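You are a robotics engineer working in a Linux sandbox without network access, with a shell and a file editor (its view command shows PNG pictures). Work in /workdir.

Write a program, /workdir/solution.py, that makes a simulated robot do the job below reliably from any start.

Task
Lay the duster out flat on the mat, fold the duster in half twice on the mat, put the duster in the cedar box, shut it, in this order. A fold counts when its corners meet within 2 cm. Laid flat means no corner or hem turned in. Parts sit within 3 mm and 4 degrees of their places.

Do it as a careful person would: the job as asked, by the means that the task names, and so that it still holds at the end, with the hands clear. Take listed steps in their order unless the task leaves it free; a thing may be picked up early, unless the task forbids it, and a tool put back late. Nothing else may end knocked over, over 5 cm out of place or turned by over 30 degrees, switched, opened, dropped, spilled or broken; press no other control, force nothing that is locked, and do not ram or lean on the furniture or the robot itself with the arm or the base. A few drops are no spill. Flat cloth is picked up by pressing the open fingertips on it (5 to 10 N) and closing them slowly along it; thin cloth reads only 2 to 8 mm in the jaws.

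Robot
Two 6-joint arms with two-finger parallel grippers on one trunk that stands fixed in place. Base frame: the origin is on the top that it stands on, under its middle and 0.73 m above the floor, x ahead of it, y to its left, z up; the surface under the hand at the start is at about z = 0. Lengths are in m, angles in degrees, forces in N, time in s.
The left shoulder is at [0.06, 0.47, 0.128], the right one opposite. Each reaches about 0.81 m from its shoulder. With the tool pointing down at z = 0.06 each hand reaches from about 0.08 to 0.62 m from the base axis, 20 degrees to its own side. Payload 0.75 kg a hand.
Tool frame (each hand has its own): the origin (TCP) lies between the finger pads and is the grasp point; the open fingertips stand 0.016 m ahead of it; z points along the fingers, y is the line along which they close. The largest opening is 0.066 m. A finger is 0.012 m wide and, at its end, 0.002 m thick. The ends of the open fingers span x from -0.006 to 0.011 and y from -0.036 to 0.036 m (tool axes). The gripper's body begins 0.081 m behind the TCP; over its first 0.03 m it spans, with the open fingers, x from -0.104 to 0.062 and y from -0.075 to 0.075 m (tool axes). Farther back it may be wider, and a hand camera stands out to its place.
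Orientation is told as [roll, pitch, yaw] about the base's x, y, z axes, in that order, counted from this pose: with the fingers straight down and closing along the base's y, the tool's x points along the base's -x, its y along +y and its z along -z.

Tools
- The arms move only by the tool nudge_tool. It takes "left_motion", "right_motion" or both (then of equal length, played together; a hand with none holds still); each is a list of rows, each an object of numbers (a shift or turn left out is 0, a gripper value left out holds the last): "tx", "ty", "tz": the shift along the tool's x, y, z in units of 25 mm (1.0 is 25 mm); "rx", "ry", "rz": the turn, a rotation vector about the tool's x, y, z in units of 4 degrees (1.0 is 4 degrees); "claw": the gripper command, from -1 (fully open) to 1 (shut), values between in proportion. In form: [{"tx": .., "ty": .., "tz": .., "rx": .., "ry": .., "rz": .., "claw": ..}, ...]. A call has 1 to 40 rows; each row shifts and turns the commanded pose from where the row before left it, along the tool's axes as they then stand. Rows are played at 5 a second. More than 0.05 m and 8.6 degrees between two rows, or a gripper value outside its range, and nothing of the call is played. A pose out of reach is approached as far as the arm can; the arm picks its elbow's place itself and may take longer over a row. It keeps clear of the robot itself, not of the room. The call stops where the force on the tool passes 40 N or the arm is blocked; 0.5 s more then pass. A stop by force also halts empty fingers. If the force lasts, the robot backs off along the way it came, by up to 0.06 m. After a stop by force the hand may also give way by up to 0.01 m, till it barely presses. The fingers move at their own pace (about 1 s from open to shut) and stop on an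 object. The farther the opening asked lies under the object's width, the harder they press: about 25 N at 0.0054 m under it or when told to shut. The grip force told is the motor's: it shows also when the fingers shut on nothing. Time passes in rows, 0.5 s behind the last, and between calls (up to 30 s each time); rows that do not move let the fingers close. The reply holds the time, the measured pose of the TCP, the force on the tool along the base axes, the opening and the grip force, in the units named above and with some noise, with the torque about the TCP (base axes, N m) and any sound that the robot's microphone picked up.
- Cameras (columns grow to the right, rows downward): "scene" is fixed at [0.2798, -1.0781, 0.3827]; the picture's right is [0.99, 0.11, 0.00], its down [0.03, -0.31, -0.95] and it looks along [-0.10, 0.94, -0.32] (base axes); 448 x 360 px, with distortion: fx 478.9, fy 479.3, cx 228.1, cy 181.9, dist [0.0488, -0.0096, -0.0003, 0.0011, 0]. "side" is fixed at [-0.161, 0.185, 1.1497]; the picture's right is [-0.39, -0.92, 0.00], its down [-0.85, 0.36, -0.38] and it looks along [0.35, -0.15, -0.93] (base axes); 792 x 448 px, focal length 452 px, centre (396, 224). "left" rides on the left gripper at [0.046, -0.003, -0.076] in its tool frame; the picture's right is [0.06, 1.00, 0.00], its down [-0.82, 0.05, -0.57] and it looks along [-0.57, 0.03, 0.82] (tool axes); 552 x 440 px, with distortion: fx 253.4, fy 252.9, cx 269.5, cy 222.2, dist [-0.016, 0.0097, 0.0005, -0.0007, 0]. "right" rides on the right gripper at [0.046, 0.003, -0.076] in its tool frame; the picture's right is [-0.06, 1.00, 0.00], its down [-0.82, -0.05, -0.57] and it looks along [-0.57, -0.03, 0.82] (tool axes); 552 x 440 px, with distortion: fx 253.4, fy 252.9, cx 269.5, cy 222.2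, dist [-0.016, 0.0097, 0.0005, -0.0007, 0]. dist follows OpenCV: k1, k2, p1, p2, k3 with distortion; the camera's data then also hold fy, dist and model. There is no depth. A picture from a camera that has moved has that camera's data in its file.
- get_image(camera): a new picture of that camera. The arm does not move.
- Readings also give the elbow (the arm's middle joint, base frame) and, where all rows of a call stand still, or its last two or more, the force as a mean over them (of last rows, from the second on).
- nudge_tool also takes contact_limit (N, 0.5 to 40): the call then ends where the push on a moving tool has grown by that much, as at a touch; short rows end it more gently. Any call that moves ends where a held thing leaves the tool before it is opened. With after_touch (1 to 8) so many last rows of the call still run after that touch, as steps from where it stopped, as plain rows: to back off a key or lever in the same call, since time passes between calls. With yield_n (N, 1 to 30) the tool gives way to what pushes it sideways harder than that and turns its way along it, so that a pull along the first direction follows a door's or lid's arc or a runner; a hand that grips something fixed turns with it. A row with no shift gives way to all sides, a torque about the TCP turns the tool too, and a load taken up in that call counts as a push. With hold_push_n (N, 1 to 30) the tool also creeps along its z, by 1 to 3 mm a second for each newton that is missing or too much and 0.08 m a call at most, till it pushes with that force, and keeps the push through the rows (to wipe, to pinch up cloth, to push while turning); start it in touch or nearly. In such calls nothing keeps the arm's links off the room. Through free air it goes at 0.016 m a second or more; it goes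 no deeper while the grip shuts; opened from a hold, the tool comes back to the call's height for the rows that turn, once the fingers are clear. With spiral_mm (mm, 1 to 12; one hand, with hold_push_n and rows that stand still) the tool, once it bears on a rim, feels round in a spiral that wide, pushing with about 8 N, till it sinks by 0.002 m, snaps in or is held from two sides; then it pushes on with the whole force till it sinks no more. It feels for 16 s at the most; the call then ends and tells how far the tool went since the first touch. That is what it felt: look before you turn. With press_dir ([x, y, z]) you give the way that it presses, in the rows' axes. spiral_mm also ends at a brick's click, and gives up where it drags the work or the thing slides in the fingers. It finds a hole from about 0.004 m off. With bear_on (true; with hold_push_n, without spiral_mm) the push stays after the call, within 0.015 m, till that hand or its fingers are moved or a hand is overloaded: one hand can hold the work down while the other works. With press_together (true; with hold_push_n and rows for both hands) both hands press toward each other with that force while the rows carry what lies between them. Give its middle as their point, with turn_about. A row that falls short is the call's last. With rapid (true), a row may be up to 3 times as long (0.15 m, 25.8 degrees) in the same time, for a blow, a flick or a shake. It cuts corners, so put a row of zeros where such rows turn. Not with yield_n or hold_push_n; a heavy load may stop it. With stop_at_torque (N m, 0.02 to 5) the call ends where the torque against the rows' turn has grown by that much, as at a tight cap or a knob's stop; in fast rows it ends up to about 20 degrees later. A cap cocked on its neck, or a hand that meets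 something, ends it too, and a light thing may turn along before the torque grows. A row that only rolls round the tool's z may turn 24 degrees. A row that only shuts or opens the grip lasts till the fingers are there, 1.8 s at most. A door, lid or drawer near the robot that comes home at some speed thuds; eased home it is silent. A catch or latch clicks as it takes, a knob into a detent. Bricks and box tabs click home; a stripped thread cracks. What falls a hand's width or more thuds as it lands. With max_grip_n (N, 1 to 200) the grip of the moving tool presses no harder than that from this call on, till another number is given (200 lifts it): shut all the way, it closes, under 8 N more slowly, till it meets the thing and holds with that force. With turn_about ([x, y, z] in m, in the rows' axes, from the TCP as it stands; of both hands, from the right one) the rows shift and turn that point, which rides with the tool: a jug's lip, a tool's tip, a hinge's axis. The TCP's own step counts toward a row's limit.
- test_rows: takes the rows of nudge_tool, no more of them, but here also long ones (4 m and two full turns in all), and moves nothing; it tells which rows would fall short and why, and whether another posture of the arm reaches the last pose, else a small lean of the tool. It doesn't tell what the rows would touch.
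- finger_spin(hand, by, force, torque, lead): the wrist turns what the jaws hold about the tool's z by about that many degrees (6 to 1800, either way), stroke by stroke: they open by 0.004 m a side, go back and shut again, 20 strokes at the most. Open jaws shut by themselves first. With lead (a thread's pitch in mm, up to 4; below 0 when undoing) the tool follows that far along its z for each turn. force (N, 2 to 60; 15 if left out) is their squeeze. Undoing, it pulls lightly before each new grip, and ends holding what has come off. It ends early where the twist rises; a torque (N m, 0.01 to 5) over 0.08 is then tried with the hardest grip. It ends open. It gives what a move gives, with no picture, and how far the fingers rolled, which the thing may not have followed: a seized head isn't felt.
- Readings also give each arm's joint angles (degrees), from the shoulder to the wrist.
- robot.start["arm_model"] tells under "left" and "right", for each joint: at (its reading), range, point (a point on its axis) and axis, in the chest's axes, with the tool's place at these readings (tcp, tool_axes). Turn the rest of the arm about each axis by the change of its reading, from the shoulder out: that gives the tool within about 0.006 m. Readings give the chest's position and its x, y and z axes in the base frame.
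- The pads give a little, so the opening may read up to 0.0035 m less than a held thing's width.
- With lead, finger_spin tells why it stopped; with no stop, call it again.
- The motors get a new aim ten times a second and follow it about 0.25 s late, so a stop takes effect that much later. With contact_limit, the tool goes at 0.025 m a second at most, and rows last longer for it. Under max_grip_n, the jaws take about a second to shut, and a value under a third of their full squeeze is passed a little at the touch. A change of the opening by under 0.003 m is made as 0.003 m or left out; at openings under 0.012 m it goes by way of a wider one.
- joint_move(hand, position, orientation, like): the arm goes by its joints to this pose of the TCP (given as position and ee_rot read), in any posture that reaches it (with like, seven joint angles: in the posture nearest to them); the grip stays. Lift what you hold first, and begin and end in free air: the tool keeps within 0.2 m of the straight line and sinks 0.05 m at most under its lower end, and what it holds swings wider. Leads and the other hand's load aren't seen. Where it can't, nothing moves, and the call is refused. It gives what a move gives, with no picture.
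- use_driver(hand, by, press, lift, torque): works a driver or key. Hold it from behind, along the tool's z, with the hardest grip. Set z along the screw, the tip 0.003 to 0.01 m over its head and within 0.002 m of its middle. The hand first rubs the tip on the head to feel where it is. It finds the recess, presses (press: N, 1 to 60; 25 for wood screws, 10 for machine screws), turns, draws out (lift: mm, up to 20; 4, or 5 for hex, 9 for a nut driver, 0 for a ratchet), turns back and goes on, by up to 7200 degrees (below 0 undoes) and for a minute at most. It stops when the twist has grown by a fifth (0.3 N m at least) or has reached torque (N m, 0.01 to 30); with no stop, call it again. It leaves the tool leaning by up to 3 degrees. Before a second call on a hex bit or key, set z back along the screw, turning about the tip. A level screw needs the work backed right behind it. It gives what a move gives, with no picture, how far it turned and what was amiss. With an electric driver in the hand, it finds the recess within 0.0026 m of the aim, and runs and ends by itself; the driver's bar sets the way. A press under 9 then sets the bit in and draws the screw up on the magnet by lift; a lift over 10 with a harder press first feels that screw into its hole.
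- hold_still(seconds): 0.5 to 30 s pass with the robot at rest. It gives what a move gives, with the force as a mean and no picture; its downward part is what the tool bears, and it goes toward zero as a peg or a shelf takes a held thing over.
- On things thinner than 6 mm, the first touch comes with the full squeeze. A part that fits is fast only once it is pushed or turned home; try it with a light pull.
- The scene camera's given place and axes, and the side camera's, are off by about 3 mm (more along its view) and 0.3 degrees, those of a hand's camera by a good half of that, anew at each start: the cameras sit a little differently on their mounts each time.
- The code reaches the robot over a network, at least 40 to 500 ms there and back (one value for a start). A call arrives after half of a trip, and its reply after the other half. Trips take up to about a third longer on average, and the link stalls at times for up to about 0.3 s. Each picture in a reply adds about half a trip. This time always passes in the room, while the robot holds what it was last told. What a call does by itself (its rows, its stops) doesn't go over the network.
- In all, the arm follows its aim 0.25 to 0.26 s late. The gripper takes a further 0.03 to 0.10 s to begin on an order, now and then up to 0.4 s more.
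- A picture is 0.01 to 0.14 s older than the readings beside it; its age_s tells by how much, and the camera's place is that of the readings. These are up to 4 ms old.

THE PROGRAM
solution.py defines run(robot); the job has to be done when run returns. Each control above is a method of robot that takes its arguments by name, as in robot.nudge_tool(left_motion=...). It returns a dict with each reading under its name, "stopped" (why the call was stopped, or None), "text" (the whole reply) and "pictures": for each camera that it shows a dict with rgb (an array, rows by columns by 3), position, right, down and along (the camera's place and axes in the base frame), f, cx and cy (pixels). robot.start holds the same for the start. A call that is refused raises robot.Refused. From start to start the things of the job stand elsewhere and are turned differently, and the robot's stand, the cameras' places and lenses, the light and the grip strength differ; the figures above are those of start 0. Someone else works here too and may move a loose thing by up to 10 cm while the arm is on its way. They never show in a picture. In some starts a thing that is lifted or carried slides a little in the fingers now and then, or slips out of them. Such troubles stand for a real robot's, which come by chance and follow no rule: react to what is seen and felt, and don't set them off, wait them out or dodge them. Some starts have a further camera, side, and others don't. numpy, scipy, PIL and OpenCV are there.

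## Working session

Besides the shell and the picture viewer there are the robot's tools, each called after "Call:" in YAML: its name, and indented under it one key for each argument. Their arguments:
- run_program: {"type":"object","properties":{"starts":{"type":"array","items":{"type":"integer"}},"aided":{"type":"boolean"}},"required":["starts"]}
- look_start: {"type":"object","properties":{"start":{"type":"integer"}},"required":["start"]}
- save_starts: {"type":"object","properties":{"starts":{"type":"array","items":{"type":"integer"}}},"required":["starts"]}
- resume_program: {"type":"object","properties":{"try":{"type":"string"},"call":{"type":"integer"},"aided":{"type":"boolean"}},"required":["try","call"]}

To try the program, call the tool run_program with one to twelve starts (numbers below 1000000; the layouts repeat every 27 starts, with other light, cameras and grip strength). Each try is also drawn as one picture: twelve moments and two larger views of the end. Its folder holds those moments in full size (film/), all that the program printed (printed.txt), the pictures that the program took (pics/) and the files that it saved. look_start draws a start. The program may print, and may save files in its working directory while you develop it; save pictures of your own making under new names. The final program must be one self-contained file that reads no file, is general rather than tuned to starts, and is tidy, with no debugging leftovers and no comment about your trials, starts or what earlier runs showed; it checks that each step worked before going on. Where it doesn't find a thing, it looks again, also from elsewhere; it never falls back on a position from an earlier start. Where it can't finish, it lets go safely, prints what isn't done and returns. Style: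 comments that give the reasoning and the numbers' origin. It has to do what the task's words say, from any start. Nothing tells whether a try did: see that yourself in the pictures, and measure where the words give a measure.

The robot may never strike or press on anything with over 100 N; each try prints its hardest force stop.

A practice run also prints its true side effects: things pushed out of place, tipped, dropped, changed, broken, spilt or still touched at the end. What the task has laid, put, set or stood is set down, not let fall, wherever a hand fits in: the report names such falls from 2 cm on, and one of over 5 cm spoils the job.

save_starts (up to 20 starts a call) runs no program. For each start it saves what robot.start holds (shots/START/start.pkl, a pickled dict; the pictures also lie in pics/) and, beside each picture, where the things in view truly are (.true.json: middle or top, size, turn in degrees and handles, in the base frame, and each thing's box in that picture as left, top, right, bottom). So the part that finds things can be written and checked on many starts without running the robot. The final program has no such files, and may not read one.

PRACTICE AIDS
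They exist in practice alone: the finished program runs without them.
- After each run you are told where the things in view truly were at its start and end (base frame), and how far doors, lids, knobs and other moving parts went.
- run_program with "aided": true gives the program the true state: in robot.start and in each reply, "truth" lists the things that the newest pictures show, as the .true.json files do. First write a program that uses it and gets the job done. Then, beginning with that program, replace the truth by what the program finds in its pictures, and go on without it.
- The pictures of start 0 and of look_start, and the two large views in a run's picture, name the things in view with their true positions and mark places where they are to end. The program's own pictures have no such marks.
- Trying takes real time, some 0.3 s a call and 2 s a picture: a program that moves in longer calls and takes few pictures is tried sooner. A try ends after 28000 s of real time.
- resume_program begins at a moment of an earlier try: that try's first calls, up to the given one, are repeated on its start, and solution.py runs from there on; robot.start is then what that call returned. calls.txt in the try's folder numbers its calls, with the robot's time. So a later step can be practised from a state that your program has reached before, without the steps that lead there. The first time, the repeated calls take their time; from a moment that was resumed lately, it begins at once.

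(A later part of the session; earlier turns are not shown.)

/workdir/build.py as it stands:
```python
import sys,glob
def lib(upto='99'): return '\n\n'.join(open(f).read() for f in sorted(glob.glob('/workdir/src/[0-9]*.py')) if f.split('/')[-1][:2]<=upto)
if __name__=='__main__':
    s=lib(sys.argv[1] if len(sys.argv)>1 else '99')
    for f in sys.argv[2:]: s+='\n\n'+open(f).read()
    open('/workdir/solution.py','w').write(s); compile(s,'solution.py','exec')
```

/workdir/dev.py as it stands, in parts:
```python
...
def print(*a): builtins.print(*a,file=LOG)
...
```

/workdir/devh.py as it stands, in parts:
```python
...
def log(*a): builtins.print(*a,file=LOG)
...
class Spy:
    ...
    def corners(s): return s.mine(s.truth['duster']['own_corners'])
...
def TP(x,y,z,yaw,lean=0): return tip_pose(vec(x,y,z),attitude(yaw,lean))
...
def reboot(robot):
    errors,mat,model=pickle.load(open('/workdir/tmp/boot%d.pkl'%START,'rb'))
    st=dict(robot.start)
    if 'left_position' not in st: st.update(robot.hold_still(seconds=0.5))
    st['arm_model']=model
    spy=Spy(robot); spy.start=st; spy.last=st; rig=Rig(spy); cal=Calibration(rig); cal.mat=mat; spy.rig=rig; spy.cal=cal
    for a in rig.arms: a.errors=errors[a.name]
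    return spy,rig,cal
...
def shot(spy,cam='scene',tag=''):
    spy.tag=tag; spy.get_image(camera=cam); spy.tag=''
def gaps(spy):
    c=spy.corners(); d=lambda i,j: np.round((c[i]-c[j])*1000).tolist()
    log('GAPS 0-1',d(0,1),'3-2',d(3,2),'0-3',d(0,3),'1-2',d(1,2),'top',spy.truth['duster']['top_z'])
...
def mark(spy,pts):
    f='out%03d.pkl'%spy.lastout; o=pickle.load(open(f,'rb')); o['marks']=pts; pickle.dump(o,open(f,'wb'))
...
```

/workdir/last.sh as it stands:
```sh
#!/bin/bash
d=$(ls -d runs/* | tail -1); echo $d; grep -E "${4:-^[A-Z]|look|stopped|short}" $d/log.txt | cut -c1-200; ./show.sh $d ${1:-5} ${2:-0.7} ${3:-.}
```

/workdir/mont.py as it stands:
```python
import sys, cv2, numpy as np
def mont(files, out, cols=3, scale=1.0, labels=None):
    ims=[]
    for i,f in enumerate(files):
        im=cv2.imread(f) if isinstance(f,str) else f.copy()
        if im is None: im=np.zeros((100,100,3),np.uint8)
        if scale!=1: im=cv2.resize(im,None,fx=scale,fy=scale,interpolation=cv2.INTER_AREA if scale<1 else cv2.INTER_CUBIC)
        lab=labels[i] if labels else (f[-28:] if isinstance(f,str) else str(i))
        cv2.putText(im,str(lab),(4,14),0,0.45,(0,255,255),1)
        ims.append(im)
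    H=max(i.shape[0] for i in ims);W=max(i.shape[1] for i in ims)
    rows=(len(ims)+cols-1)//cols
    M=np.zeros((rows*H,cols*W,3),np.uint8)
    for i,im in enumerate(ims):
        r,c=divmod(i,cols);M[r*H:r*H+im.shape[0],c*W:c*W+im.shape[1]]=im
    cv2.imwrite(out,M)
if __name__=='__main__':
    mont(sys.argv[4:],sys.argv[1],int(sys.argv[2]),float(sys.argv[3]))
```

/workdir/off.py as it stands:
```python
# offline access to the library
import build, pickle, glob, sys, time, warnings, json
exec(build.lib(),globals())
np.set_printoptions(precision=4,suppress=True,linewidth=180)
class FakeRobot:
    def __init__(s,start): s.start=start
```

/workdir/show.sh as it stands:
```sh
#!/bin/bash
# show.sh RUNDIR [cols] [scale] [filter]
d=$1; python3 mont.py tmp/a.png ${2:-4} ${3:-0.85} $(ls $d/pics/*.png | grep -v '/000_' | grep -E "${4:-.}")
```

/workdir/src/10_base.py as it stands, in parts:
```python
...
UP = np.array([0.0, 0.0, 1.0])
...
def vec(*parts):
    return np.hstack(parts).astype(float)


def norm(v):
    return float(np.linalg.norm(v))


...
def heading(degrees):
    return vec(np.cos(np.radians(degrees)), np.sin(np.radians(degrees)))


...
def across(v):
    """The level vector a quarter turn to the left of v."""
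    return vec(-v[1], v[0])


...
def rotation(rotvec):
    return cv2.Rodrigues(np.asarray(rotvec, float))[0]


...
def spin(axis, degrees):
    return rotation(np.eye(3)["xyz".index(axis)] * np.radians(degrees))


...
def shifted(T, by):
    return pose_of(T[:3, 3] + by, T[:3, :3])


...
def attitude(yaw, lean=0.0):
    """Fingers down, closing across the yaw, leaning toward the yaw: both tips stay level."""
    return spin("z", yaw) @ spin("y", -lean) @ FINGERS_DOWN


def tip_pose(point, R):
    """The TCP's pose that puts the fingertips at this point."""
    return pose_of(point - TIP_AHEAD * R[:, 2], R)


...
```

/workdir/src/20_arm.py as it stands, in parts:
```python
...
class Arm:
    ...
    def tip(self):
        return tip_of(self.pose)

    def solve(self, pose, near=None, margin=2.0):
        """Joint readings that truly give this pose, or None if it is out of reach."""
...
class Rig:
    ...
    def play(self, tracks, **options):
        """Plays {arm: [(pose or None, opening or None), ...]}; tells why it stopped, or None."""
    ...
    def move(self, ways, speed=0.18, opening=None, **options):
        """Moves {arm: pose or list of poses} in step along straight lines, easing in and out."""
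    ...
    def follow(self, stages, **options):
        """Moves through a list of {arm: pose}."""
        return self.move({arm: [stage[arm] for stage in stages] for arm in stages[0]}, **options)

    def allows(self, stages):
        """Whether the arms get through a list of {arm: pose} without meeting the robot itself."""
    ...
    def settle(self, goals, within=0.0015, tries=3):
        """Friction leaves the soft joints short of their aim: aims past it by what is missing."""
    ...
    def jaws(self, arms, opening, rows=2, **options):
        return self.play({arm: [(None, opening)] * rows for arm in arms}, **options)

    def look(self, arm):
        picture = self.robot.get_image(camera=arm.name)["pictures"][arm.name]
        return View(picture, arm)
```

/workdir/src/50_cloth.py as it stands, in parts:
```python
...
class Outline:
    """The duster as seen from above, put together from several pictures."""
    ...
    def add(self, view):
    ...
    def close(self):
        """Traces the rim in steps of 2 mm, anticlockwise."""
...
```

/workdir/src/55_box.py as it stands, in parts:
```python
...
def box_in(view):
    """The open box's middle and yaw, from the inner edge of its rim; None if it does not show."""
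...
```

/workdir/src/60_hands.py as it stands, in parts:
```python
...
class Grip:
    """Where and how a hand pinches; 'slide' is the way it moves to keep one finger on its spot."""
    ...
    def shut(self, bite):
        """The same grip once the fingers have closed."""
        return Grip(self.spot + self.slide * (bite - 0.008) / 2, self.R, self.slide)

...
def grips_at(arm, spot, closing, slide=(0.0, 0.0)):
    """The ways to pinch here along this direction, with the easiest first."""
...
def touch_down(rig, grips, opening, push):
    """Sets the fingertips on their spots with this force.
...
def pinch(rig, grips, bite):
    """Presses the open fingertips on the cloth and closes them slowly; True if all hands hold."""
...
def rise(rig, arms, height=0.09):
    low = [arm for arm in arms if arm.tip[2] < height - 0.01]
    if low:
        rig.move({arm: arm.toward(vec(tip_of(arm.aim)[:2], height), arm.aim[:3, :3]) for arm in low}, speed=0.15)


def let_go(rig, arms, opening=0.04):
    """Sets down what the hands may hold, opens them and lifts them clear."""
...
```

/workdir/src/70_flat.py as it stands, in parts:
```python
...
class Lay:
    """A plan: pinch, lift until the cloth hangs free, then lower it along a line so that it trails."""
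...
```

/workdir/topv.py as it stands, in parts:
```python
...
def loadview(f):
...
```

```bash
cd /workdir && echo "PP=$PYTHONPATH"; cp tmp/col.py col_t.py; python3 col_t.py; rm col_t.py
```

```text
030_start0 r rg 0.41 0.56 0.62 rb 0.73 1.28 1.38 R202 | rg 0.21 0.37 0.52 rb 0.57 0.81 1.09 R143 | rg -0.07 -0.06 -0.04 rb -0.10 -0.09 -0.07 R133
030_start0 l rg 0.32 0.50 0.81 rb 0.53 0.91 1.82 R178 | rg 0.21 0.33 0.57 rb 0.46 0.65 1.17 R163 | rg -0.04 -0.03 -0.02 rb -0.06 -0.05 -0.03 R130
030_start1 r rg 0.44 0.61 0.66 rb 0.84 1.48 1.56 R196 | rg 0.25 0.42 0.59 rb 0.69 0.97 1.30 R144 | rg -0.01 -0.01 0.01 rb 0.06 0.07 0.09 R133
030_start1 l rg 0.28 0.53 0.82 rb 0.55 1.04 1.79 R179 | rg 0.23 0.35 0.60 rb 0.54 0.74 1.32 R180 | rg -0.01 -0.01 0.00 rb 0.03 0.04 0.07 R143
030_start2 r rg 0.40 0.54 0.62 rb 0.75 1.30 1.42 R238 | rg 0.22 0.38 0.54 rb 0.60 0.85 1.15 R173 | rg -0.05 -0.04 -0.02 rb -0.04 -0.03 -0.01 R160
030_start2 l rg 0.28 0.48 0.58 rb 0.50 0.99 1.34 R194 | rg 0.21 0.28 0.54 rb 0.43 0.61 1.17 R199 | rg -0.09 -0.08 -0.07 rb -0.12 -0.11 -0.09 R154
030_start3 r rg 0.48 0.60 0.66 rb 0.90 1.41 1.50 R198 | rg 0.21 0.39 0.60 rb 0.55 0.86 1.26 R137 | rg -0.02 -0.01 0.03 rb -0.00 0.01 0.07 R131
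030_start3 l rg 0.31 0.54 0.77 rb 0.54 1.03 1.63 R179 | rg 0.21 0.33 0.56 rb 0.51 0.69 1.19 R175 | rg -0.03 -0.02 -0.00 rb -0.01 0.00 0.03 R141
030_start4 r rg 0.38 0.53 0.69 rb 0.76 1.31 1.52 R254 | rg 0.26 0.42 0.59 rb 0.66 0.94 1.23 R207 | rg 0.01 0.02 0.03 rb 0.06 0.06 0.09 R187
030_start4 l rg 0.27 0.50 0.91 rb 0.53 1.04 1.93 R233 | rg 0.25 0.39 0.64 rb 0.52 0.77 1.33 R224 | rg 0.03 0.04 0.06 rb 0.09 0.10 0.14 R176
030_start5 r rg 0.44 0.60 0.65 rb 0.74 1.33 1.41 R216 | rg 0.24 0.41 0.58 rb 0.55 0.84 1.16 R151 | rg -0.03 -0.02 0.00 rb -0.08 -0.06 -0.04 R141
030_start5 l rg 0.31 0.55 0.71 rb 0.52 1.03 1.59 R165 | rg 0.22 0.34 0.56 rb 0.49 0.67 1.17 R165 | rg -0.04 -0.03 -0.02 rb -0.05 -0.04 -0.02 R131
035_start0 l                                          | rg 0.24 0.33 0.56 rb 0.45 0.65 1.21 R167 | rg -0.04 -0.03 -0.01 rb -0.05 -0.05 -0.02 R140
035_start1 l                                          | rg 0.25 0.35 0.58 rb 0.53 0.73 1.31 R184 | rg -0.01 -0.01 0.02 rb 0.03 0.04 0.08 R157
035_start2 l rg 0.21 0.42 0.58 rb 0.51 0.86 1.25 R138 | rg 0.21 0.27 0.52 rb 0.42 0.57 1.16 R193 | rg -0.09 -0.08 -0.06 rb -0.11 -0.11 -0.07 R157
035_start3 l                                          | rg 0.26 0.34 0.60 rb 0.50 0.69 1.31 R184 | rg -0.02 -0.02 0.01 rb -0.01 0.00 0.05 R148
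035_start4 l rg 0.26 0.46 0.85 rb 0.53 0.97 1.87 R158 | rg 0.24 0.38 0.62 rb 0.52 0.76 1.35 R224 | rg 0.03 0.04 0.08 rb 0.09 0.10 0.18 R198
035_start5 l                                          | rg 0.25 0.33 0.56 rb 0.48 0.65 1.19 R171 | rg -0.03 -0.03 -0.00 rb -0.04 -0.04 0.01 R140
035_start6 l                                          | rg 0.25 0.34 0.59 rb 0.48 0.67 1.27 R190 | rg -0.01 -0.01 0.02 rb -0.01 -0.00 0.05 R165
035_start7 l                                          | rg 0.24 0.33 0.56 rb 0.46 0.69 1.22 R182 | rg -0.03 -0.03 -0.00 rb -0.03 -0.02 0.02 R148
041_start0 l                                          | rg 0.27 0.45 0.66 rb 0.55 0.90 1.42 R170 | rg -0.04 -0.03 -0.01 rb -0.05 -0.05 -0.01 R140
```

```bash
cd /workdir && cat > t2.py <<'E'
from topv import *
v=loadview('runs/030_start0/look011.pkl'); R=v.arm
for yaw in (90,80,70):
  for lean in (30,34,38,42):
    print(yaw,lean,[ (lambda q: None if q is None else int(np.degrees(q[2])))(R.solve(tip_pose(vec(0.288+a,0.204-0.04,z),attitude(yaw,lean)),margin=0)) for a,z in ((-0.125,0.2),(-0.125,0.16),(-0.07,0.145),(-0.02,0.10),(0.01,0.075),(0.03,0.05),(0.05,0.04))])
E
python3 t2.py
cat > exp.py <<'E'
def main(robot):
    spy,rig,cal=reboot(robot); L,R=rig.left,rig.right
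    box,byaw=vec(0.2843,0.2059),0.1; spine=vec(0.322,-0.1235+0.004)
    bite=0.036; half=0.04
    G={L:Grip(spine+vec(0.005-bite/2,half),spin('y',4)@attitude(-90,34),vec(-1,0)),R:Grip(spine+vec(0.005-bite/2,-half),spin('y',4)@attitude(82,38),vec(-1,0))}
    rig.move({R:tip_pose(vec(0.3,-0.25,0.15),G[R].R),L:tip_pose(vec(0.3,-0.0,0.15),G[L].R)},speed=0.24,opening=0.066)
    log('PINCH',pinch(rig,G,bite),L.width,R.width); G={a:g.shut(bite) for a,g in G.items()}; shot(spy); gaps(spy)
    here=np.mean([g.spot for g in G.values()],axis=0); u=heading(byaw)
    C=lambda p,z: {a:tip_pose(vec(p+g.spot-here,z),g.R) for a,g in G.items()}
    P=lambda a,z: C(box+u*a,z)
    st=[C(here-u*0.02,0.06),C(here-u*0.06,0.13),C(here-u*0.09+[0,0.08],0.19),P(-0.125,0.19),P(-0.125,0.16)]
    log('ALLOWS',rig.allows(st+[P(-0.07,0.145),P(-0.02,0.10),P(0.01,0.075),P(0.03,0.055),P(0.05,0.042)]))
    rig.follow(st,speed=0.1); shot(spy); gaps(spy)
    rig.follow([P(-0.07,0.145),P(-0.02,0.10)],speed=0.07); shot(spy); gaps(spy)
    rig.follow([P(0.01,0.075),P(0.03,0.055),P(0.05,0.042)],speed=0.06); shot(spy); gaps(spy); log('TIPS',L.tip,R.tip)
    rig.jaws([L,R],0.024,4); rig.follow([P(0.05,0.075),P(0.02,0.11)],speed=0.08)
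    rig.move({R:TP(0.3,-0.1,0.15,80,20),L:TP(0.29,0.19,0.17,-90,-25)},opening=0.066); v=rig.look(L); gaps(spy); log('BOX',box_in(v))
E
python3 build.py 70 devh.py exp.py
```

```text
90 30 [31, 44, 40, 38, 34, 31, 20]
90 34 [43, 53, 49, 48, 44, 42, 36]
90 38 [52, 60, 56, 55, 52, 49, 45]
90 42 [59, 66, 63, 61, 58, 56, 51]
80 30 [33, 45, 42, 42, 39, 37, 30]
80 34 [45, 54, 51, 51, 48, 47, 42]
80 38 [53, 61, 58, 58, 56, 54, 50]
80 42 [60, 67, 65, 64, 62, 60, 57]
70 30 [31, 44, 42, 43, 41, 39, 34]
70 34 [43, 53, 51, 52, 50, 48, 45]
70 38 [52, 60, 58, 59, 57, 56, 52]
70 42 [59, 66, 64, 65, 63, 62, 59]
```

Call:
resume_program:
  try: "runs/028_start0"
  call: 134
  aided: true

```text
start 0: the program ran to its end; ended at 317 s after 20 calls; force stops 0; side effects: none; picture: runs/043_start0/film.png
truly, at the start (base frame, m): duster middle [0.336, -0.489, 0.015], its own corners [[0.339, -0.611, 0.025], [0.289, -0.561, 0.018], [0.284, -0.347, 0.003], [0.419, -0.525, 0.023]], 36% lying open; mat top [0.158, -0.131, 0.0], turned 90.0 degrees; duster box top [0.288, 0.204, 0.017], turned -180.0 degrees; cedar lid middle [0.04, 0.225, 0.027], turned -79.0 degrees; cedar box middle [0.288, 0.204, 0.035], turned -90.0 degrees; cedar box job board middle [0.183, 0.204, 0.006], turned -90.0 degrees
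truly, at the end (base frame, m): duster middle [0.29, 0.189, 0.024], its own corners [[0.222, 0.249, 0.018], [0.208, 0.225, 0.019], [0.203, 0.227, 0.025], [0.24, 0.249, 0.022]], 27% lying open; mat top [0.158, -0.131, 0.0], turned 90.0 degrees; duster box top [0.288, 0.204, 0.017], turned -180.0 degrees; cedar lid middle [0.04, 0.225, 0.027], turned -79.0 degrees; cedar box middle [0.288, 0.204, 0.035], turned -90.0 degrees; cedar box job board middle [0.183, 0.204, 0.006], turned -90.0 degrees
```

```bash
cd /workdir && ./last.sh 3 1.0 . '^[A-Z]|stopped|short|Trouble'
```

```text
runs/043_start0
PINCH True 0.0026 0.0057
GAPS 0-1 [10.0, 13.0, -2.0] 3-2 [8.0, 7.0, 1.0] 0-3 [4.0, -7.0, -2.0] 1-2 [2.0, -13.0, 1.0] top 0.03
ALLOWS True
GAPS 0-1 [6.0, 25.0, 14.0] 3-2 [-26.0, 24.0, 50.0] 0-3 [34.0, 0.0, -34.0] 1-2 [2.0, -1.0, 2.0] top 0.185
GAPS 0-1 [10.0, 27.0, 10.0] 3-2 [17.0, 25.0, 27.0] 0-3 [-5.0, 1.0, -17.0] 1-2 [2.0, -1.0, 0.0] top 0.122
GAPS 0-1 [14.0, 23.0, -1.0] 3-2 [36.0, 21.0, -2.0] 0-3 [-18.0, -0.0, -4.0] 1-2 [4.0, -2.0, -5.0] top 0.064
TIPS [0.3286 0.2484 0.045 ] [0.3296 0.1683 0.0432]
GAPS 0-1 [14.0, 24.0, -1.0] 3-2 [37.0, 22.0, -3.0] 0-3 [-18.0, -0.0, -4.0] 1-2 [5.0, -2.0, -6.0] top 0.05
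BOX (array([0.2843, 0.206 ]), np.float64(0.14144769717309913))
```

View /workdir/tmp/a.png

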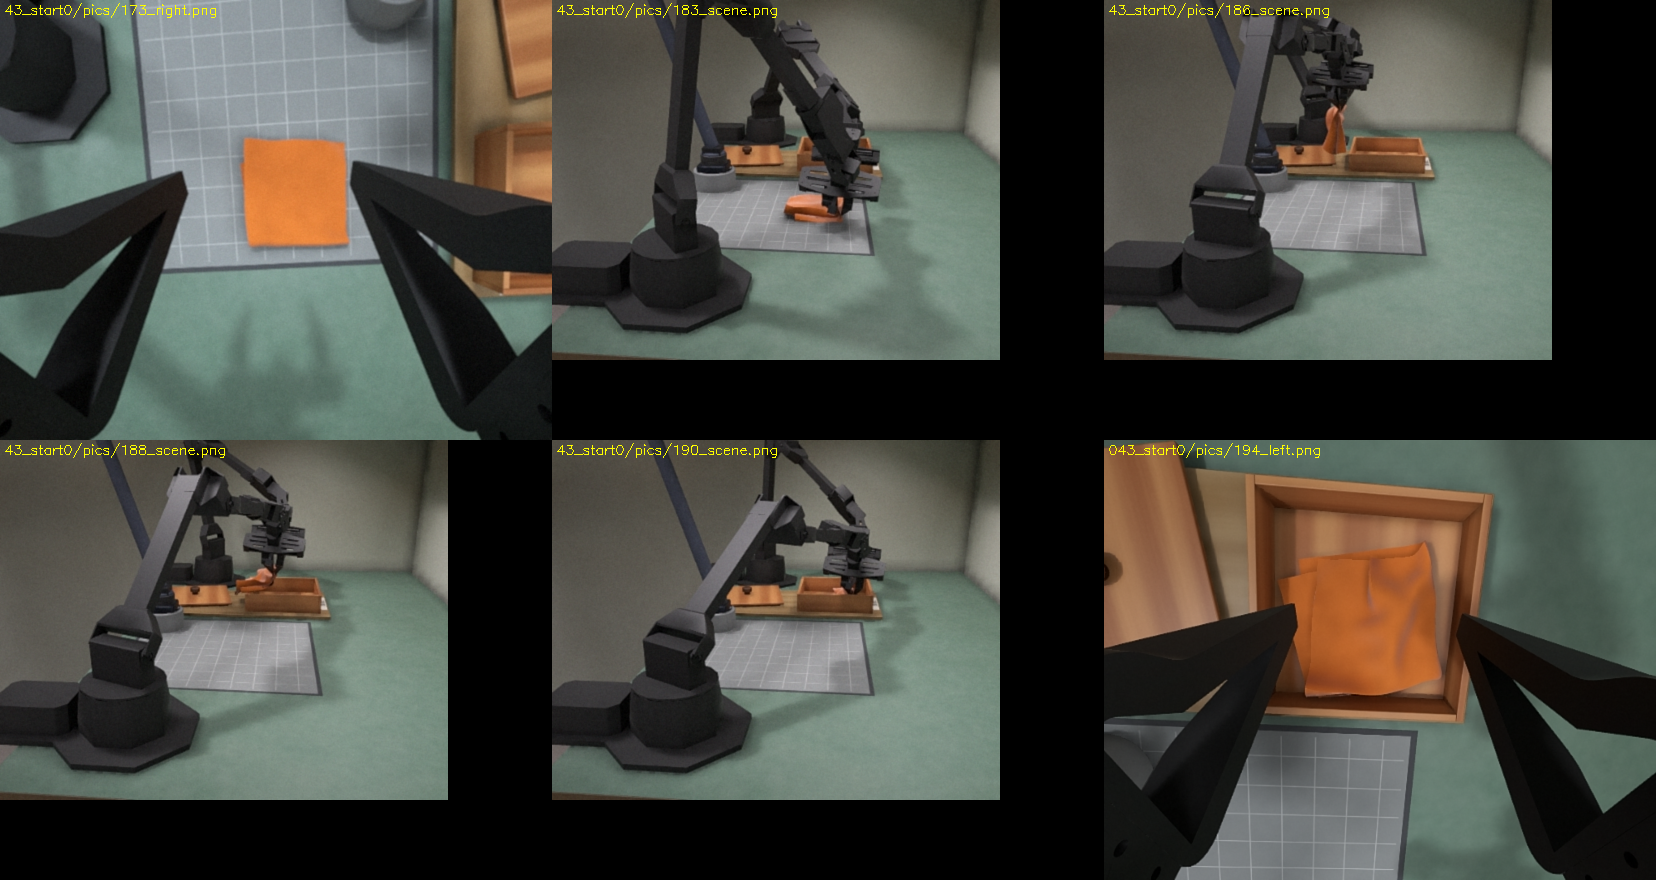

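```bash
cd /workdir && cat > exp.py <<'E'
def main(robot):
    spy,rig,cal=reboot(robot); L,R=rig.left,rig.right
    rig.move({L:TP(0.3,0.25,0.2,-60,0)},speed=0.24,opening=0.066); spy.lastview=rig.look(R); d=heading(-45); guess=vec(0.25,-0.12)
    for bite,tilt in ((0.036,6),(0.03,10),(0.044,6)):
        rig.move({R:TP(guess[0]+0.03,guess[1]-0.0,0.17,0,-25)},speed=0.24,opening=0.066); o=Outline(guess,lambda p:p[...,1]>0.085); o.add(rig.look(R)); o.close(); gaps(spy)
        pickle.dump(dict(rim=o.rim,truth=spy.corners(),tag='',n=spy.n,k=1,open=o.openness),open('out%03d.pkl'%spy.n,'wb')); spy.lastout=spy.n
        s=o.rim@d; tip=o.rim[s>s.max()-0.004].mean(0); tip+=d*(s.max()-tip@d); mark(spy,[tip])
        g=next(grips_at(R,tip+d*(0.005-bite/2),d,-d)); g.R=rotation(vec(across(d),0)*np.radians(tilt))@g.R
        end=vec(0.31,-0.19); plan=Lay({R:g},bite,0.18,end-d*0.25,end,0)
        log('PINCH',pinch(rig,{R:g},bite),R.width); rig.look(R)
        rig.follow(plan.up,speed=0.1); shot(spy); gaps(spy); log('W',R.width)
        rig.follow(plan.down,speed=0.1); rig.jaws([R],0.03,4); rise(rig,[R])
    rig.move({R:TP(guess[0]+0.03,guess[1]-0.0,0.17,0,-25)},speed=0.24,opening=0.066); rig.look(R); gaps(spy)
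E
python3 build.py 70 devh.py exp.py
```

```text
(no output)
```

Call:
resume_program:
  try: "runs/028_start0"
  call: 134
  aided: true

```text
start 0: the program ran to its end; ended at 356 s after 44 calls; force stops 0; side effects: none; picture: runs/044_start0/film.png
truly, at the start (base frame, m): duster middle [0.336, -0.489, 0.015], its own corners [[0.339, -0.611, 0.025], [0.289, -0.561, 0.018], [0.284, -0.347, 0.003], [0.419, -0.525, 0.023]], 36% lying open; mat top [0.158, -0.131, 0.0], turned 90.0 degrees; duster box top [0.288, 0.204, 0.017], turned -180.0 degrees; cedar lid middle [0.04, 0.225, 0.027], turned -79.0 degrees; cedar box middle [0.288, 0.204, 0.035], turned -90.0 degrees; cedar box job board middle [0.183, 0.204, 0.006], turned -90.0 degrees
truly, at the end (base frame, m): duster middle [0.274, -0.148, 0.005], its own corners [[0.22, -0.1, 0.001], [0.201, -0.098, 0.003], [0.207, -0.076, 0.001], [0.207, -0.076, 0.003]], 29% lying open; mat top [0.158, -0.131, 0.0], turned 90.0 degrees; duster box top [0.288, 0.204, 0.017], turned -180.0 degrees; cedar lid middle [0.04, 0.225, 0.027], turned -79.0 degrees; cedar box middle [0.288, 0.204, 0.035], turned -90.0 degrees; cedar box job board middle [0.183, 0.204, 0.006], turned -90.0 degrees
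```

```bash
cd /workdir && ./last.sh 4 0.72 . '^[A-Z]|stopped|short|Trouble'
```

```text
runs/044_start0
GAPS 0-1 [10.0, 13.0, -1.0] 3-2 [-4.0, 2.0, 1.0] 0-3 [14.0, -2.0, -1.0] 1-2 [0.0, -13.0, 1.0] top 0.025
PINCH True 0.0034
GAPS 0-1 [28.0, 3.0, 4.0] 3-2 [-3.0, 8.0, 5.0] 0-3 [23.0, -9.0, 2.0] 1-2 [-8.0, -4.0, 3.0] top 0.223
W 0.0026
GAPS 0-1 [22.0, 3.0, 0.0] 3-2 [3.0, 2.0, 2.0] 0-3 [18.0, -12.0, -2.0] 1-2 [-1.0, -13.0, 0.0] top 0.022
PINCH True 0.0029
GAPS 0-1 [27.0, -14.0, 3.0] 3-2 [-1.0, 5.0, 4.0] 0-3 [29.0, -29.0, 0.0] 1-2 [1.0, -10.0, 1.0] top 0.222
W 0.0026
GAPS 0-1 [27.0, -1.0, -1.0] 3-2 [1.0, 1.0, 3.0] 0-3 [23.0, -17.0, -3.0] 1-2 [-3.0, -15.0, 1.0] top 0.02
PINCH True 0.0034
GAPS 0-1 [23.0, -13.0, 2.0] 3-2 [-6.0, 9.0, 5.0] 0-3 [15.0, -35.0, 7.0] 1-2 [-14.0, -13.0, 10.0] top 0.23
W 0.0034
GAPS 0-1 [19.0, -2.0, -2.0] 3-2 [0.0, 0.0, 2.0] 0-3 [13.0, -24.0, -2.0] 1-2 [-6.0, -22.0, 2.0] top 0.021
```

View /workdir/tmp/a.png

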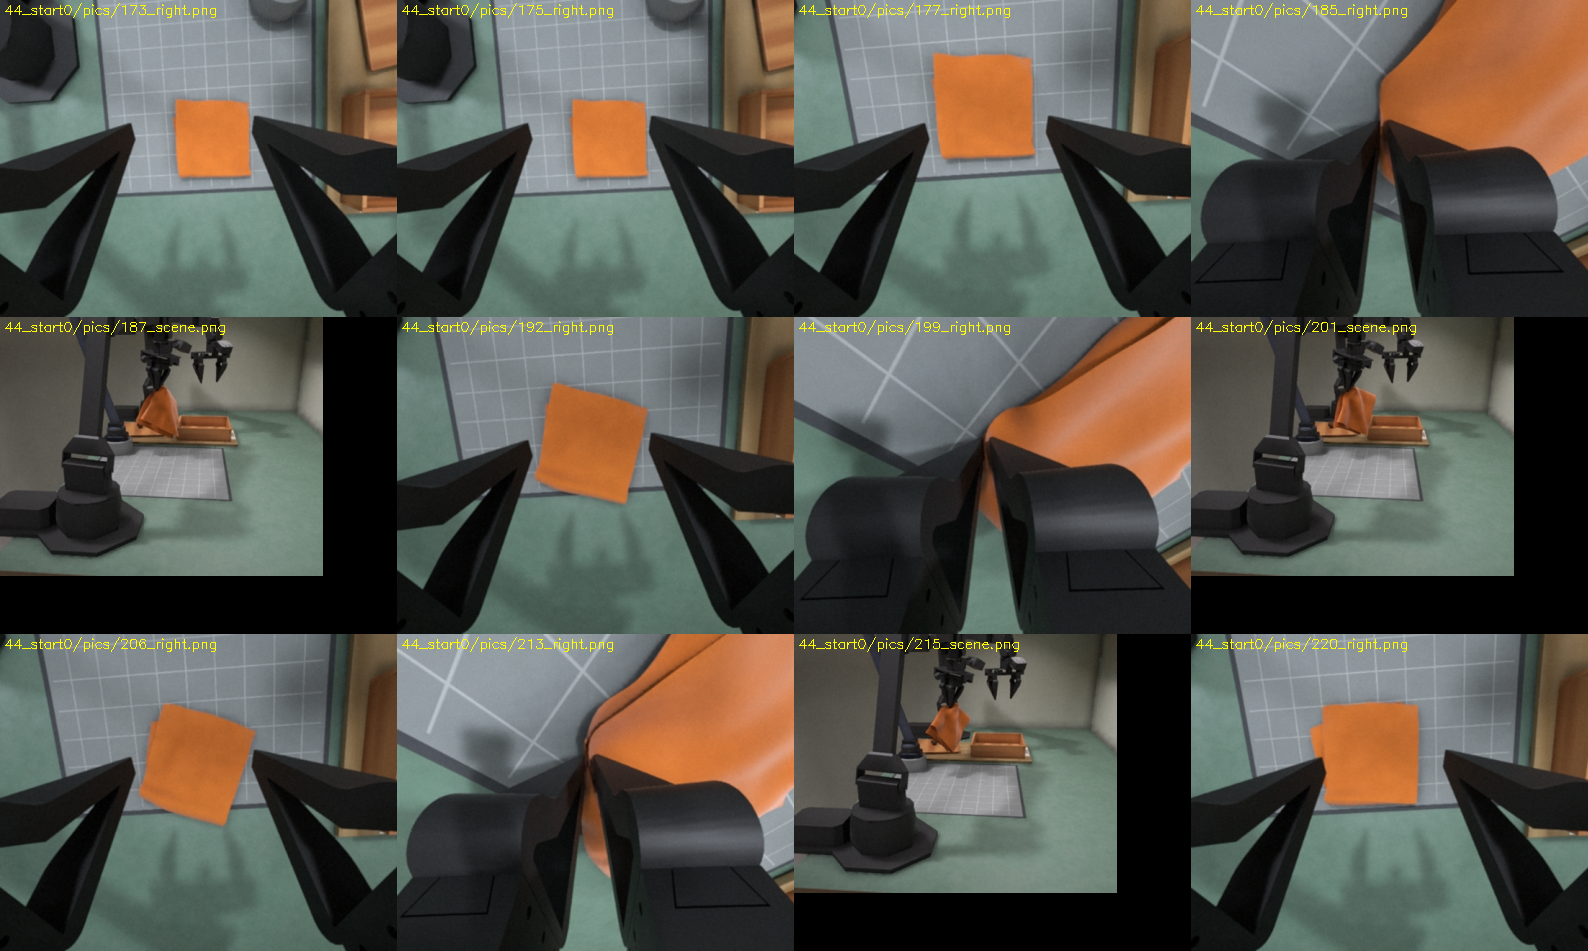

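```bash
cd /workdir && cat > exp.py <<'E'
def diag(spy,d):
    c=spy.corners()[:,:2]; c=c-c.mean(0); log('DIAG along',np.round(c@d*1000),'across',np.round(c@across(d)*1000),'worst %d'%(1000*max(norm(a-b) for a in c for b in c)))
def main(robot):
    spy,rig,cal=reboot(robot); L,R=rig.left,rig.right
    rig.move({L:TP(0.3,0.25,0.2,-60,0)},speed=0.24,opening=0.066); d=heading(-45); guess=vec(0.25,-0.12)
    for bite,inset in ((0.064,0.018),(0.064,0.024),(0.05,0.012)):
        rig.move({R:TP(guess[0]+0.03,guess[1]-0.0,0.17,0,-25)},speed=0.24,opening=0.066); o=Outline(guess,lambda p:p[...,1]>0.085); o.add(rig.look(R)); o.close(); diag(spy,d)
        s=o.rim@d; tip=o.rim[s>s.max()-0.015].mean(0); tip+=d*(s.max()-tip@d)
        g=next(grips_at(R,tip-d*inset,across(d)))
        end=vec(0.31,-0.19); plan=Lay({R:g},bite,0.18,end-d*0.25,end,0)
        touch_down(rig,{R:g},bite,3.0); rig.look(R)
        for w in (0.04,0.02,0.0):
            rig.play({R:[(None,x) for x in np.linspace(R.width,w,6)[1:]]+[(None,w)]*2})
        log('PINCH',R.width); rig.look(R)
        if R.width<0.001: let_go(rig,[R]); continue
        rig.follow(plan.up,speed=0.1); shot(spy); diag(spy,d); log('W',R.width)
        rig.follow(plan.down,speed=0.1); rig.jaws([R],0.05,4); rise(rig,[R])
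    rig.move({R:TP(guess[0]+0.03,guess[1]-0.0,0.17,0,-25)},speed=0.24,opening=0.066); rig.look(R); diag(spy,d)
E
python3 build.py 70 devh.py exp.py
```

```text
(no output)
```

Call:
resume_program:
  try: "runs/028_start0"
  call: 134
  aided: true

```text
start 0: the program ran to its end; ended at 393 s after 54 calls; force stops 0; side effects: none; picture: runs/045_start0/film.png
truly, at the start (base frame, m): duster middle [0.336, -0.489, 0.015], its own corners [[0.339, -0.611, 0.025], [0.289, -0.561, 0.018], [0.284, -0.347, 0.003], [0.419, -0.525, 0.023]], 36% lying open; mat top [0.158, -0.131, 0.0], turned 90.0 degrees; duster box top [0.288, 0.204, 0.017], turned -180.0 degrees; cedar lid middle [0.04, 0.225, 0.027], turned -79.0 degrees; cedar box middle [0.288, 0.204, 0.035], turned -90.0 degrees; cedar box job board middle [0.183, 0.204, 0.006], turned -90.0 degrees
truly, at the end (base frame, m): duster middle [0.257, -0.13, 0.01], its own corners [[0.203, -0.071, 0.006], [0.188, -0.071, 0.004], [0.187, -0.078, 0.003], [0.185, -0.083, 0.004]], 26% lying open; mat top [0.158, -0.131, 0.0], turned 90.0 degrees; duster box top [0.288, 0.204, 0.017], turned -180.0 degrees; cedar lid middle [0.04, 0.225, 0.027], turned -79.0 degrees; cedar box middle [0.288, 0.204, 0.035], turned -90.0 degrees; cedar box job board middle [0.183, 0.204, 0.006], turned -90.0 degrees
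```

```bash
cd /workdir && ./last.sh 4 0.72 '/(17[6-9]|1[89].|2..)_' '^[A-Z]|stopped|short|Trouble'
```

```text
runs/045_start0
DIAG along [ 4.  6. -3. -7.] across [ 8. -8.  1. -1.] worst 16
PINCH 0.0034
DIAG along [ 19.  -4.  -3. -12.] across [ 8. -7. -2.  0.] worst 32
W 0.0034
DIAG along [ 21.  -2. -10. -10.] across [ 21. -15.  -6.  -0.] worst 41
 #28 t329.0 r 7 [0.3056, -0.1997, 0.0154] [-0.1, 0.8, 132.9] F [-1.96, -1.4, 8.5] w 0.0198 0.1  stopped in row 6 (right hand): the held thing left the tool; the commanded pose is now the measured one 
PINCH 0.0026
DIAG along [ 36. -11. -11. -15.] across [ 9. -4. -4. -0.] worst 51
W 0.0026
DIAG along [19. -5. -7. -6.] across [-11.   0.   2.   8.] worst 31
PINCH 0.0044
DIAG along [ 26.  -7.  -7. -12.] across [13.  1. -5. -9.] worst 44
W 0.0018
DIAG along [ 5. -5. -1.  1.] across [12.  1. -4. -9.] worst 21
```

View /workdir/tmp/a.png

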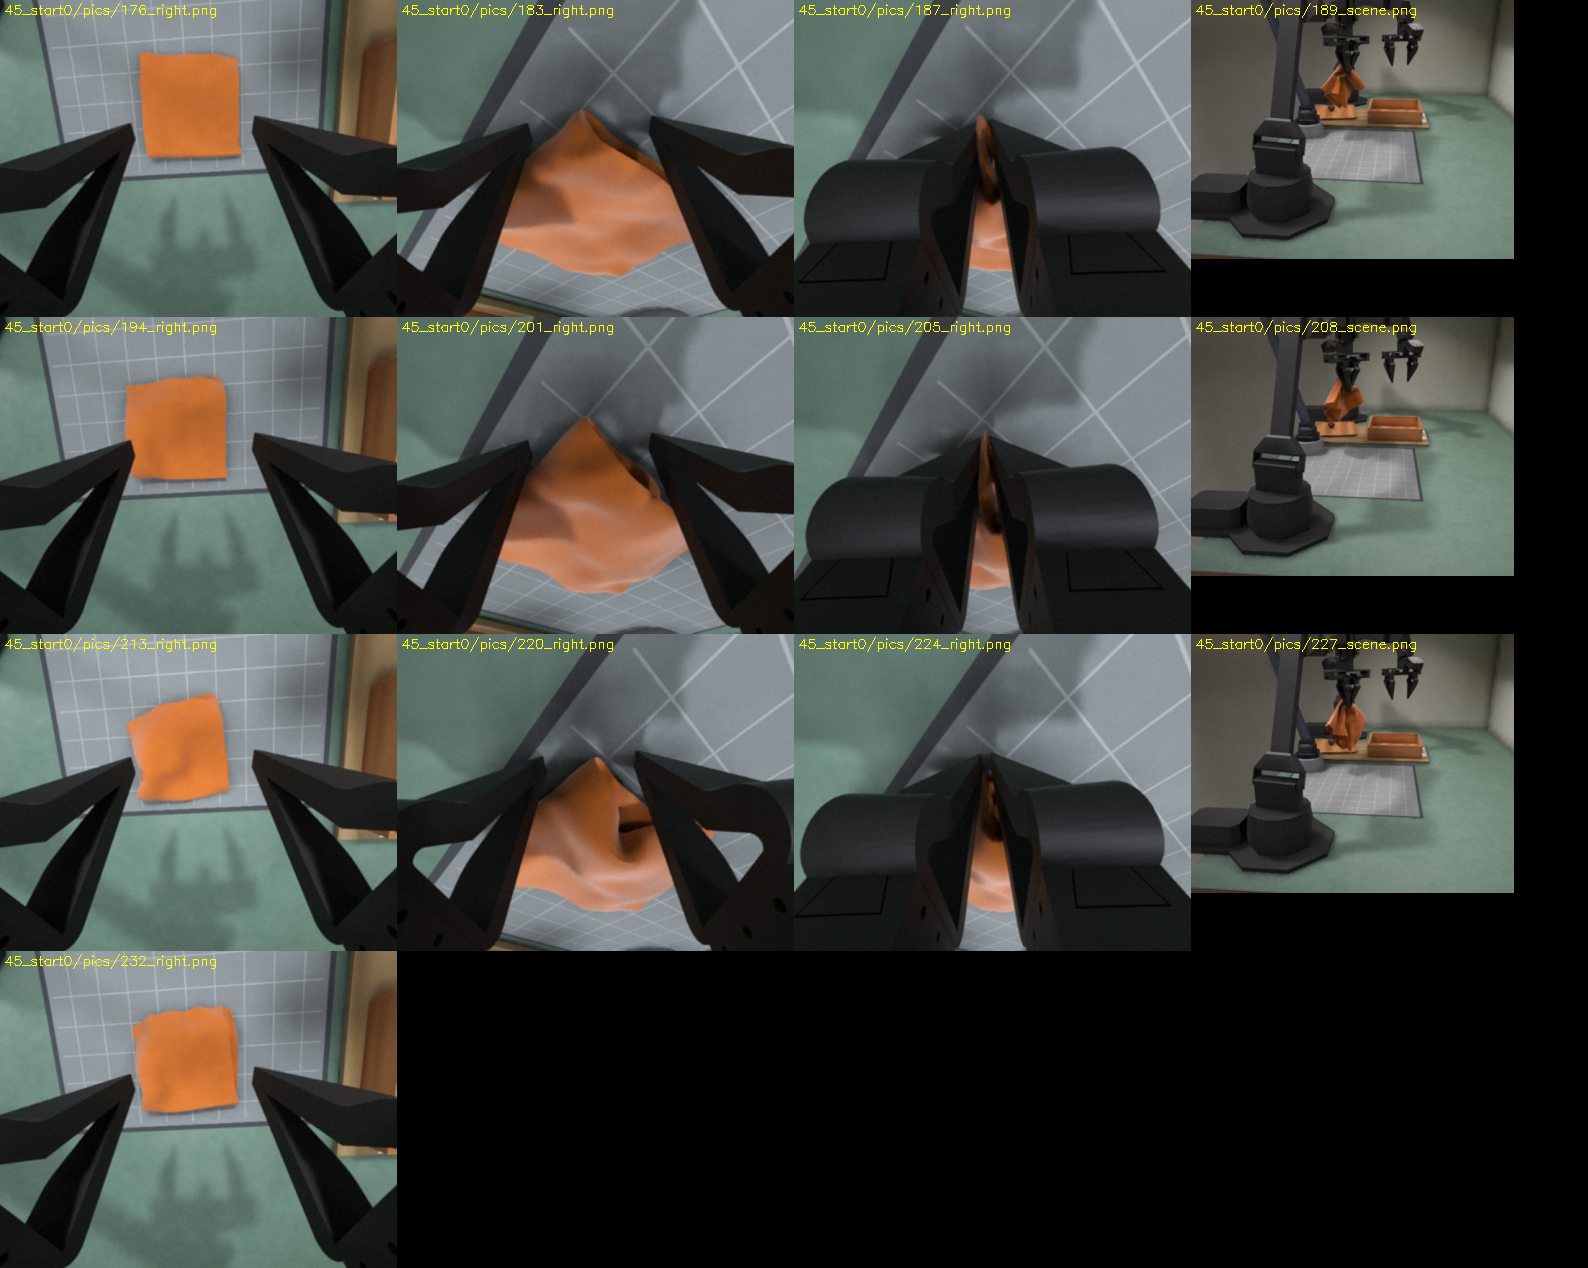

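```bash
cd /workdir && cat > exp.py <<'E'
def diag(spy,d,tag=''):
    c=spy.corners()[:,:2]; c=c-c.mean(0); log('DIAG',tag,'along',np.round(c@d*1000),'across',np.round(c@across(d)*1000),'worst %d'%(1000*max(norm(a-b) for a in c for b in c)))
def main(robot):
    spy,rig,cal=reboot(robot); L,R=rig.left,rig.right
    rig.move({L:TP(0.3,0.25,0.2,-60,0)},speed=0.24,opening=0.066); d=heading(-45); guess=vec(0.25,-0.12)
    for tilt,depth,raise_ in ((45,0.016,0.006),(45,0.022,0.008),(45,0.012,0.006)):
        rig.move({R:TP(guess[0]+0.03,guess[1]-0.0,0.17,0,-25)},speed=0.24,opening=0.066); o=Outline(guess,lambda p:p[...,1]>0.085); o.add(rig.look(R)); o.close(); diag(spy,d,'LIES')
        s=o.rim@d; tip=o.rim[s>s.max()-0.015].mean(0); tip+=d*(s.max()-tip@d)
        Rr=rotation(vec(across(d),0)*np.radians(tilt))@attitude(45,0); up=Rr[:,1]*np.sign(Rr[2,1]); w=0.04
        at=lambda p,z,w: tip_pose(vec(p,z)+up*w/2,Rr)
        rig.move({R:[at(tip+d*0.012,0.06,w),at(tip+d*0.012,0.012,w)]},opening=w); rig.settle({R:at(tip+d*0.012,0.012,w)},tries=1)
        rig.move({R:shifted(R.aim,UP*(0.003-(R.tip-up*w/2)[2]))},speed=0.04); log('LOW',R.tip-up*w/2-vec(tip,0),R.force)
        base=R.aim; off=base[:3,3]-at(tip+d*0.012,0.003,w)[:3,3]
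        rig.move({R:shifted(base,-vec(d,0)*(0.012+depth))},speed=0.03); log('IN',R.tip-up*w/2-vec(tip,0),R.force); rig.look(R)
        ws=vec(np.linspace(w,0,8)[1:],0,0)
        rig.play({R:[(shifted(at(tip-d*depth,0.003+raise_*(1-x/w),x),off),x) for x in ws]})
        log('PINCH',R.width,R.tip-vec(tip,0)); rig.look(R)
        if R.width<0.001: let_go(rig,[R]); continue
        end=vec(0.31,-0.19)-d*0.01; plan=Lay({R:Grip(tip-d*depth,Rr)},0.008,0.18,end-d*0.25,end,0)
        rig.follow(plan.up,speed=0.1); shot(spy); diag(spy,d,'HANGS'); log('W',R.width)
        rig.follow(plan.down,speed=0.1); shot(spy); diag(spy,d,'DOWN')
        base=R.aim; rig.play({R:[(shifted(base,up*x/2-UP*0.006*x/0.02),x) for x in (0.007,0.014,0.02,0.02)]})
        rig.move({R:shifted(R.aim,vec(d*0.03,0.005))},speed=0.06); rise(rig,[R])
    rig.move({R:TP(guess[0]+0.03,guess[1]-0.0,0.17,0,-25)},speed=0.24,opening=0.066); rig.look(R); diag(spy,d,'LIES')
E
python3 build.py 70 devh.py exp.py
```

```text
(no output)
```

Call:
resume_program:
  try: "runs/028_start0"
  call: 134
  aided: true

```text
start 0: the program ran to its end; ended at 357 s after 51 calls; force stops 0; side effects: none; picture: runs/046_start0/film.png
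truly, at the start (base frame, m): duster middle [0.336, -0.489, 0.015], its own corners [[0.339, -0.611, 0.025], [0.289, -0.561, 0.018], [0.284, -0.347, 0.003], [0.419, -0.525, 0.023]], 36% lying open; mat top [0.158, -0.131, 0.0], turned 90.0 degrees; duster box top [0.288, 0.204, 0.017], turned -180.0 degrees; cedar lid middle [0.04, 0.225, 0.027], turned -79.0 degrees; cedar box middle [0.288, 0.204, 0.035], turned -90.0 degrees; cedar box job board middle [0.183, 0.204, 0.006], turned -90.0 degrees
truly, at the end (base frame, m): duster middle [0.262, -0.125, 0.006], its own corners [[0.222, -0.044, 0.001], [0.209, -0.053, 0.002], [0.205, -0.054, 0.002], [0.203, -0.055, 0.005]], 27% lying open; mat top [0.158, -0.131, 0.0], turned 90.0 degrees; duster box top [0.288, 0.204, 0.017], turned -180.0 degrees; cedar lid middle [0.04, 0.225, 0.027], turned -79.0 degrees; cedar box middle [0.288, 0.204, 0.035], turned -90.0 degrees; cedar box job board middle [0.183, 0.204, 0.006], turned -90.0 degrees
```

```bash
cd /workdir && ./last.sh 5 0.58 '/(17[6-9]|1[89].|2..)_' '^[A-Z]|stopped|short|Trouble'
```

```text
runs/046_start0
DIAG LIES along [ 4.  6. -3. -7.] across [ 8. -8.  1. -1.] worst 16
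LOW [ 0.008  -0.0085  0.0019] [1.6 0.9 5. ]
IN [ 0.0065 -0.0039  0.0015] [10.  -2.4  2. ]
PINCH 0.0042 [-0.0153  0.0145  0.0097]
DIAG HANGS along [ 25.   1.  -8. -17.] across [ 7. -5.  1. -3.] worst 43
W 0.0031
DIAG DOWN along [ 5.  6. -5. -6.] across [ 9. -7.  1. -3.] worst 16
DIAG LIES along [ 4.  6. -4. -6.] across [ 9. -7.  1. -3.] worst 16
LOW [ 0.0092 -0.0085  0.0028] [2.  0.2 5.4]
IN [-0.0045  0.0086  0.0018] [11.2 -8.  10.1]
PINCH 0.0049 [-0.0175  0.0179  0.0109]
DIAG HANGS along [ 15.  -2.  -3. -10.] across [ 9. -3. -1. -5.] worst 28
W 0.0039
DIAG DOWN along [ 3.  3. -3. -3.] across [12. -4. -2. -5.] worst 17
DIAG LIES along [ 3.  3. -3. -3.] across [12. -4. -2. -5.] worst 17
LOW [ 0.009  -0.0077  0.002 ] [2.6 0.3 5. ]
IN [ 0.0081 -0.0046  0.0019] [ 9.7 -2.2  1.5]
PINCH 0.0039 [-0.0132  0.0141  0.0107]
DIAG HANGS along [ 26.   3. -10. -19.] across [ 11.   5.  -5. -11.] worst 49
W 0.0034
DIAG DOWN along [ 3.  1. -1. -3.] across [14. -1. -5. -8.] worst 22
DIAG LIES along [ 3.  1. -2. -2.] across [14. -2. -5. -7.] worst 21
```

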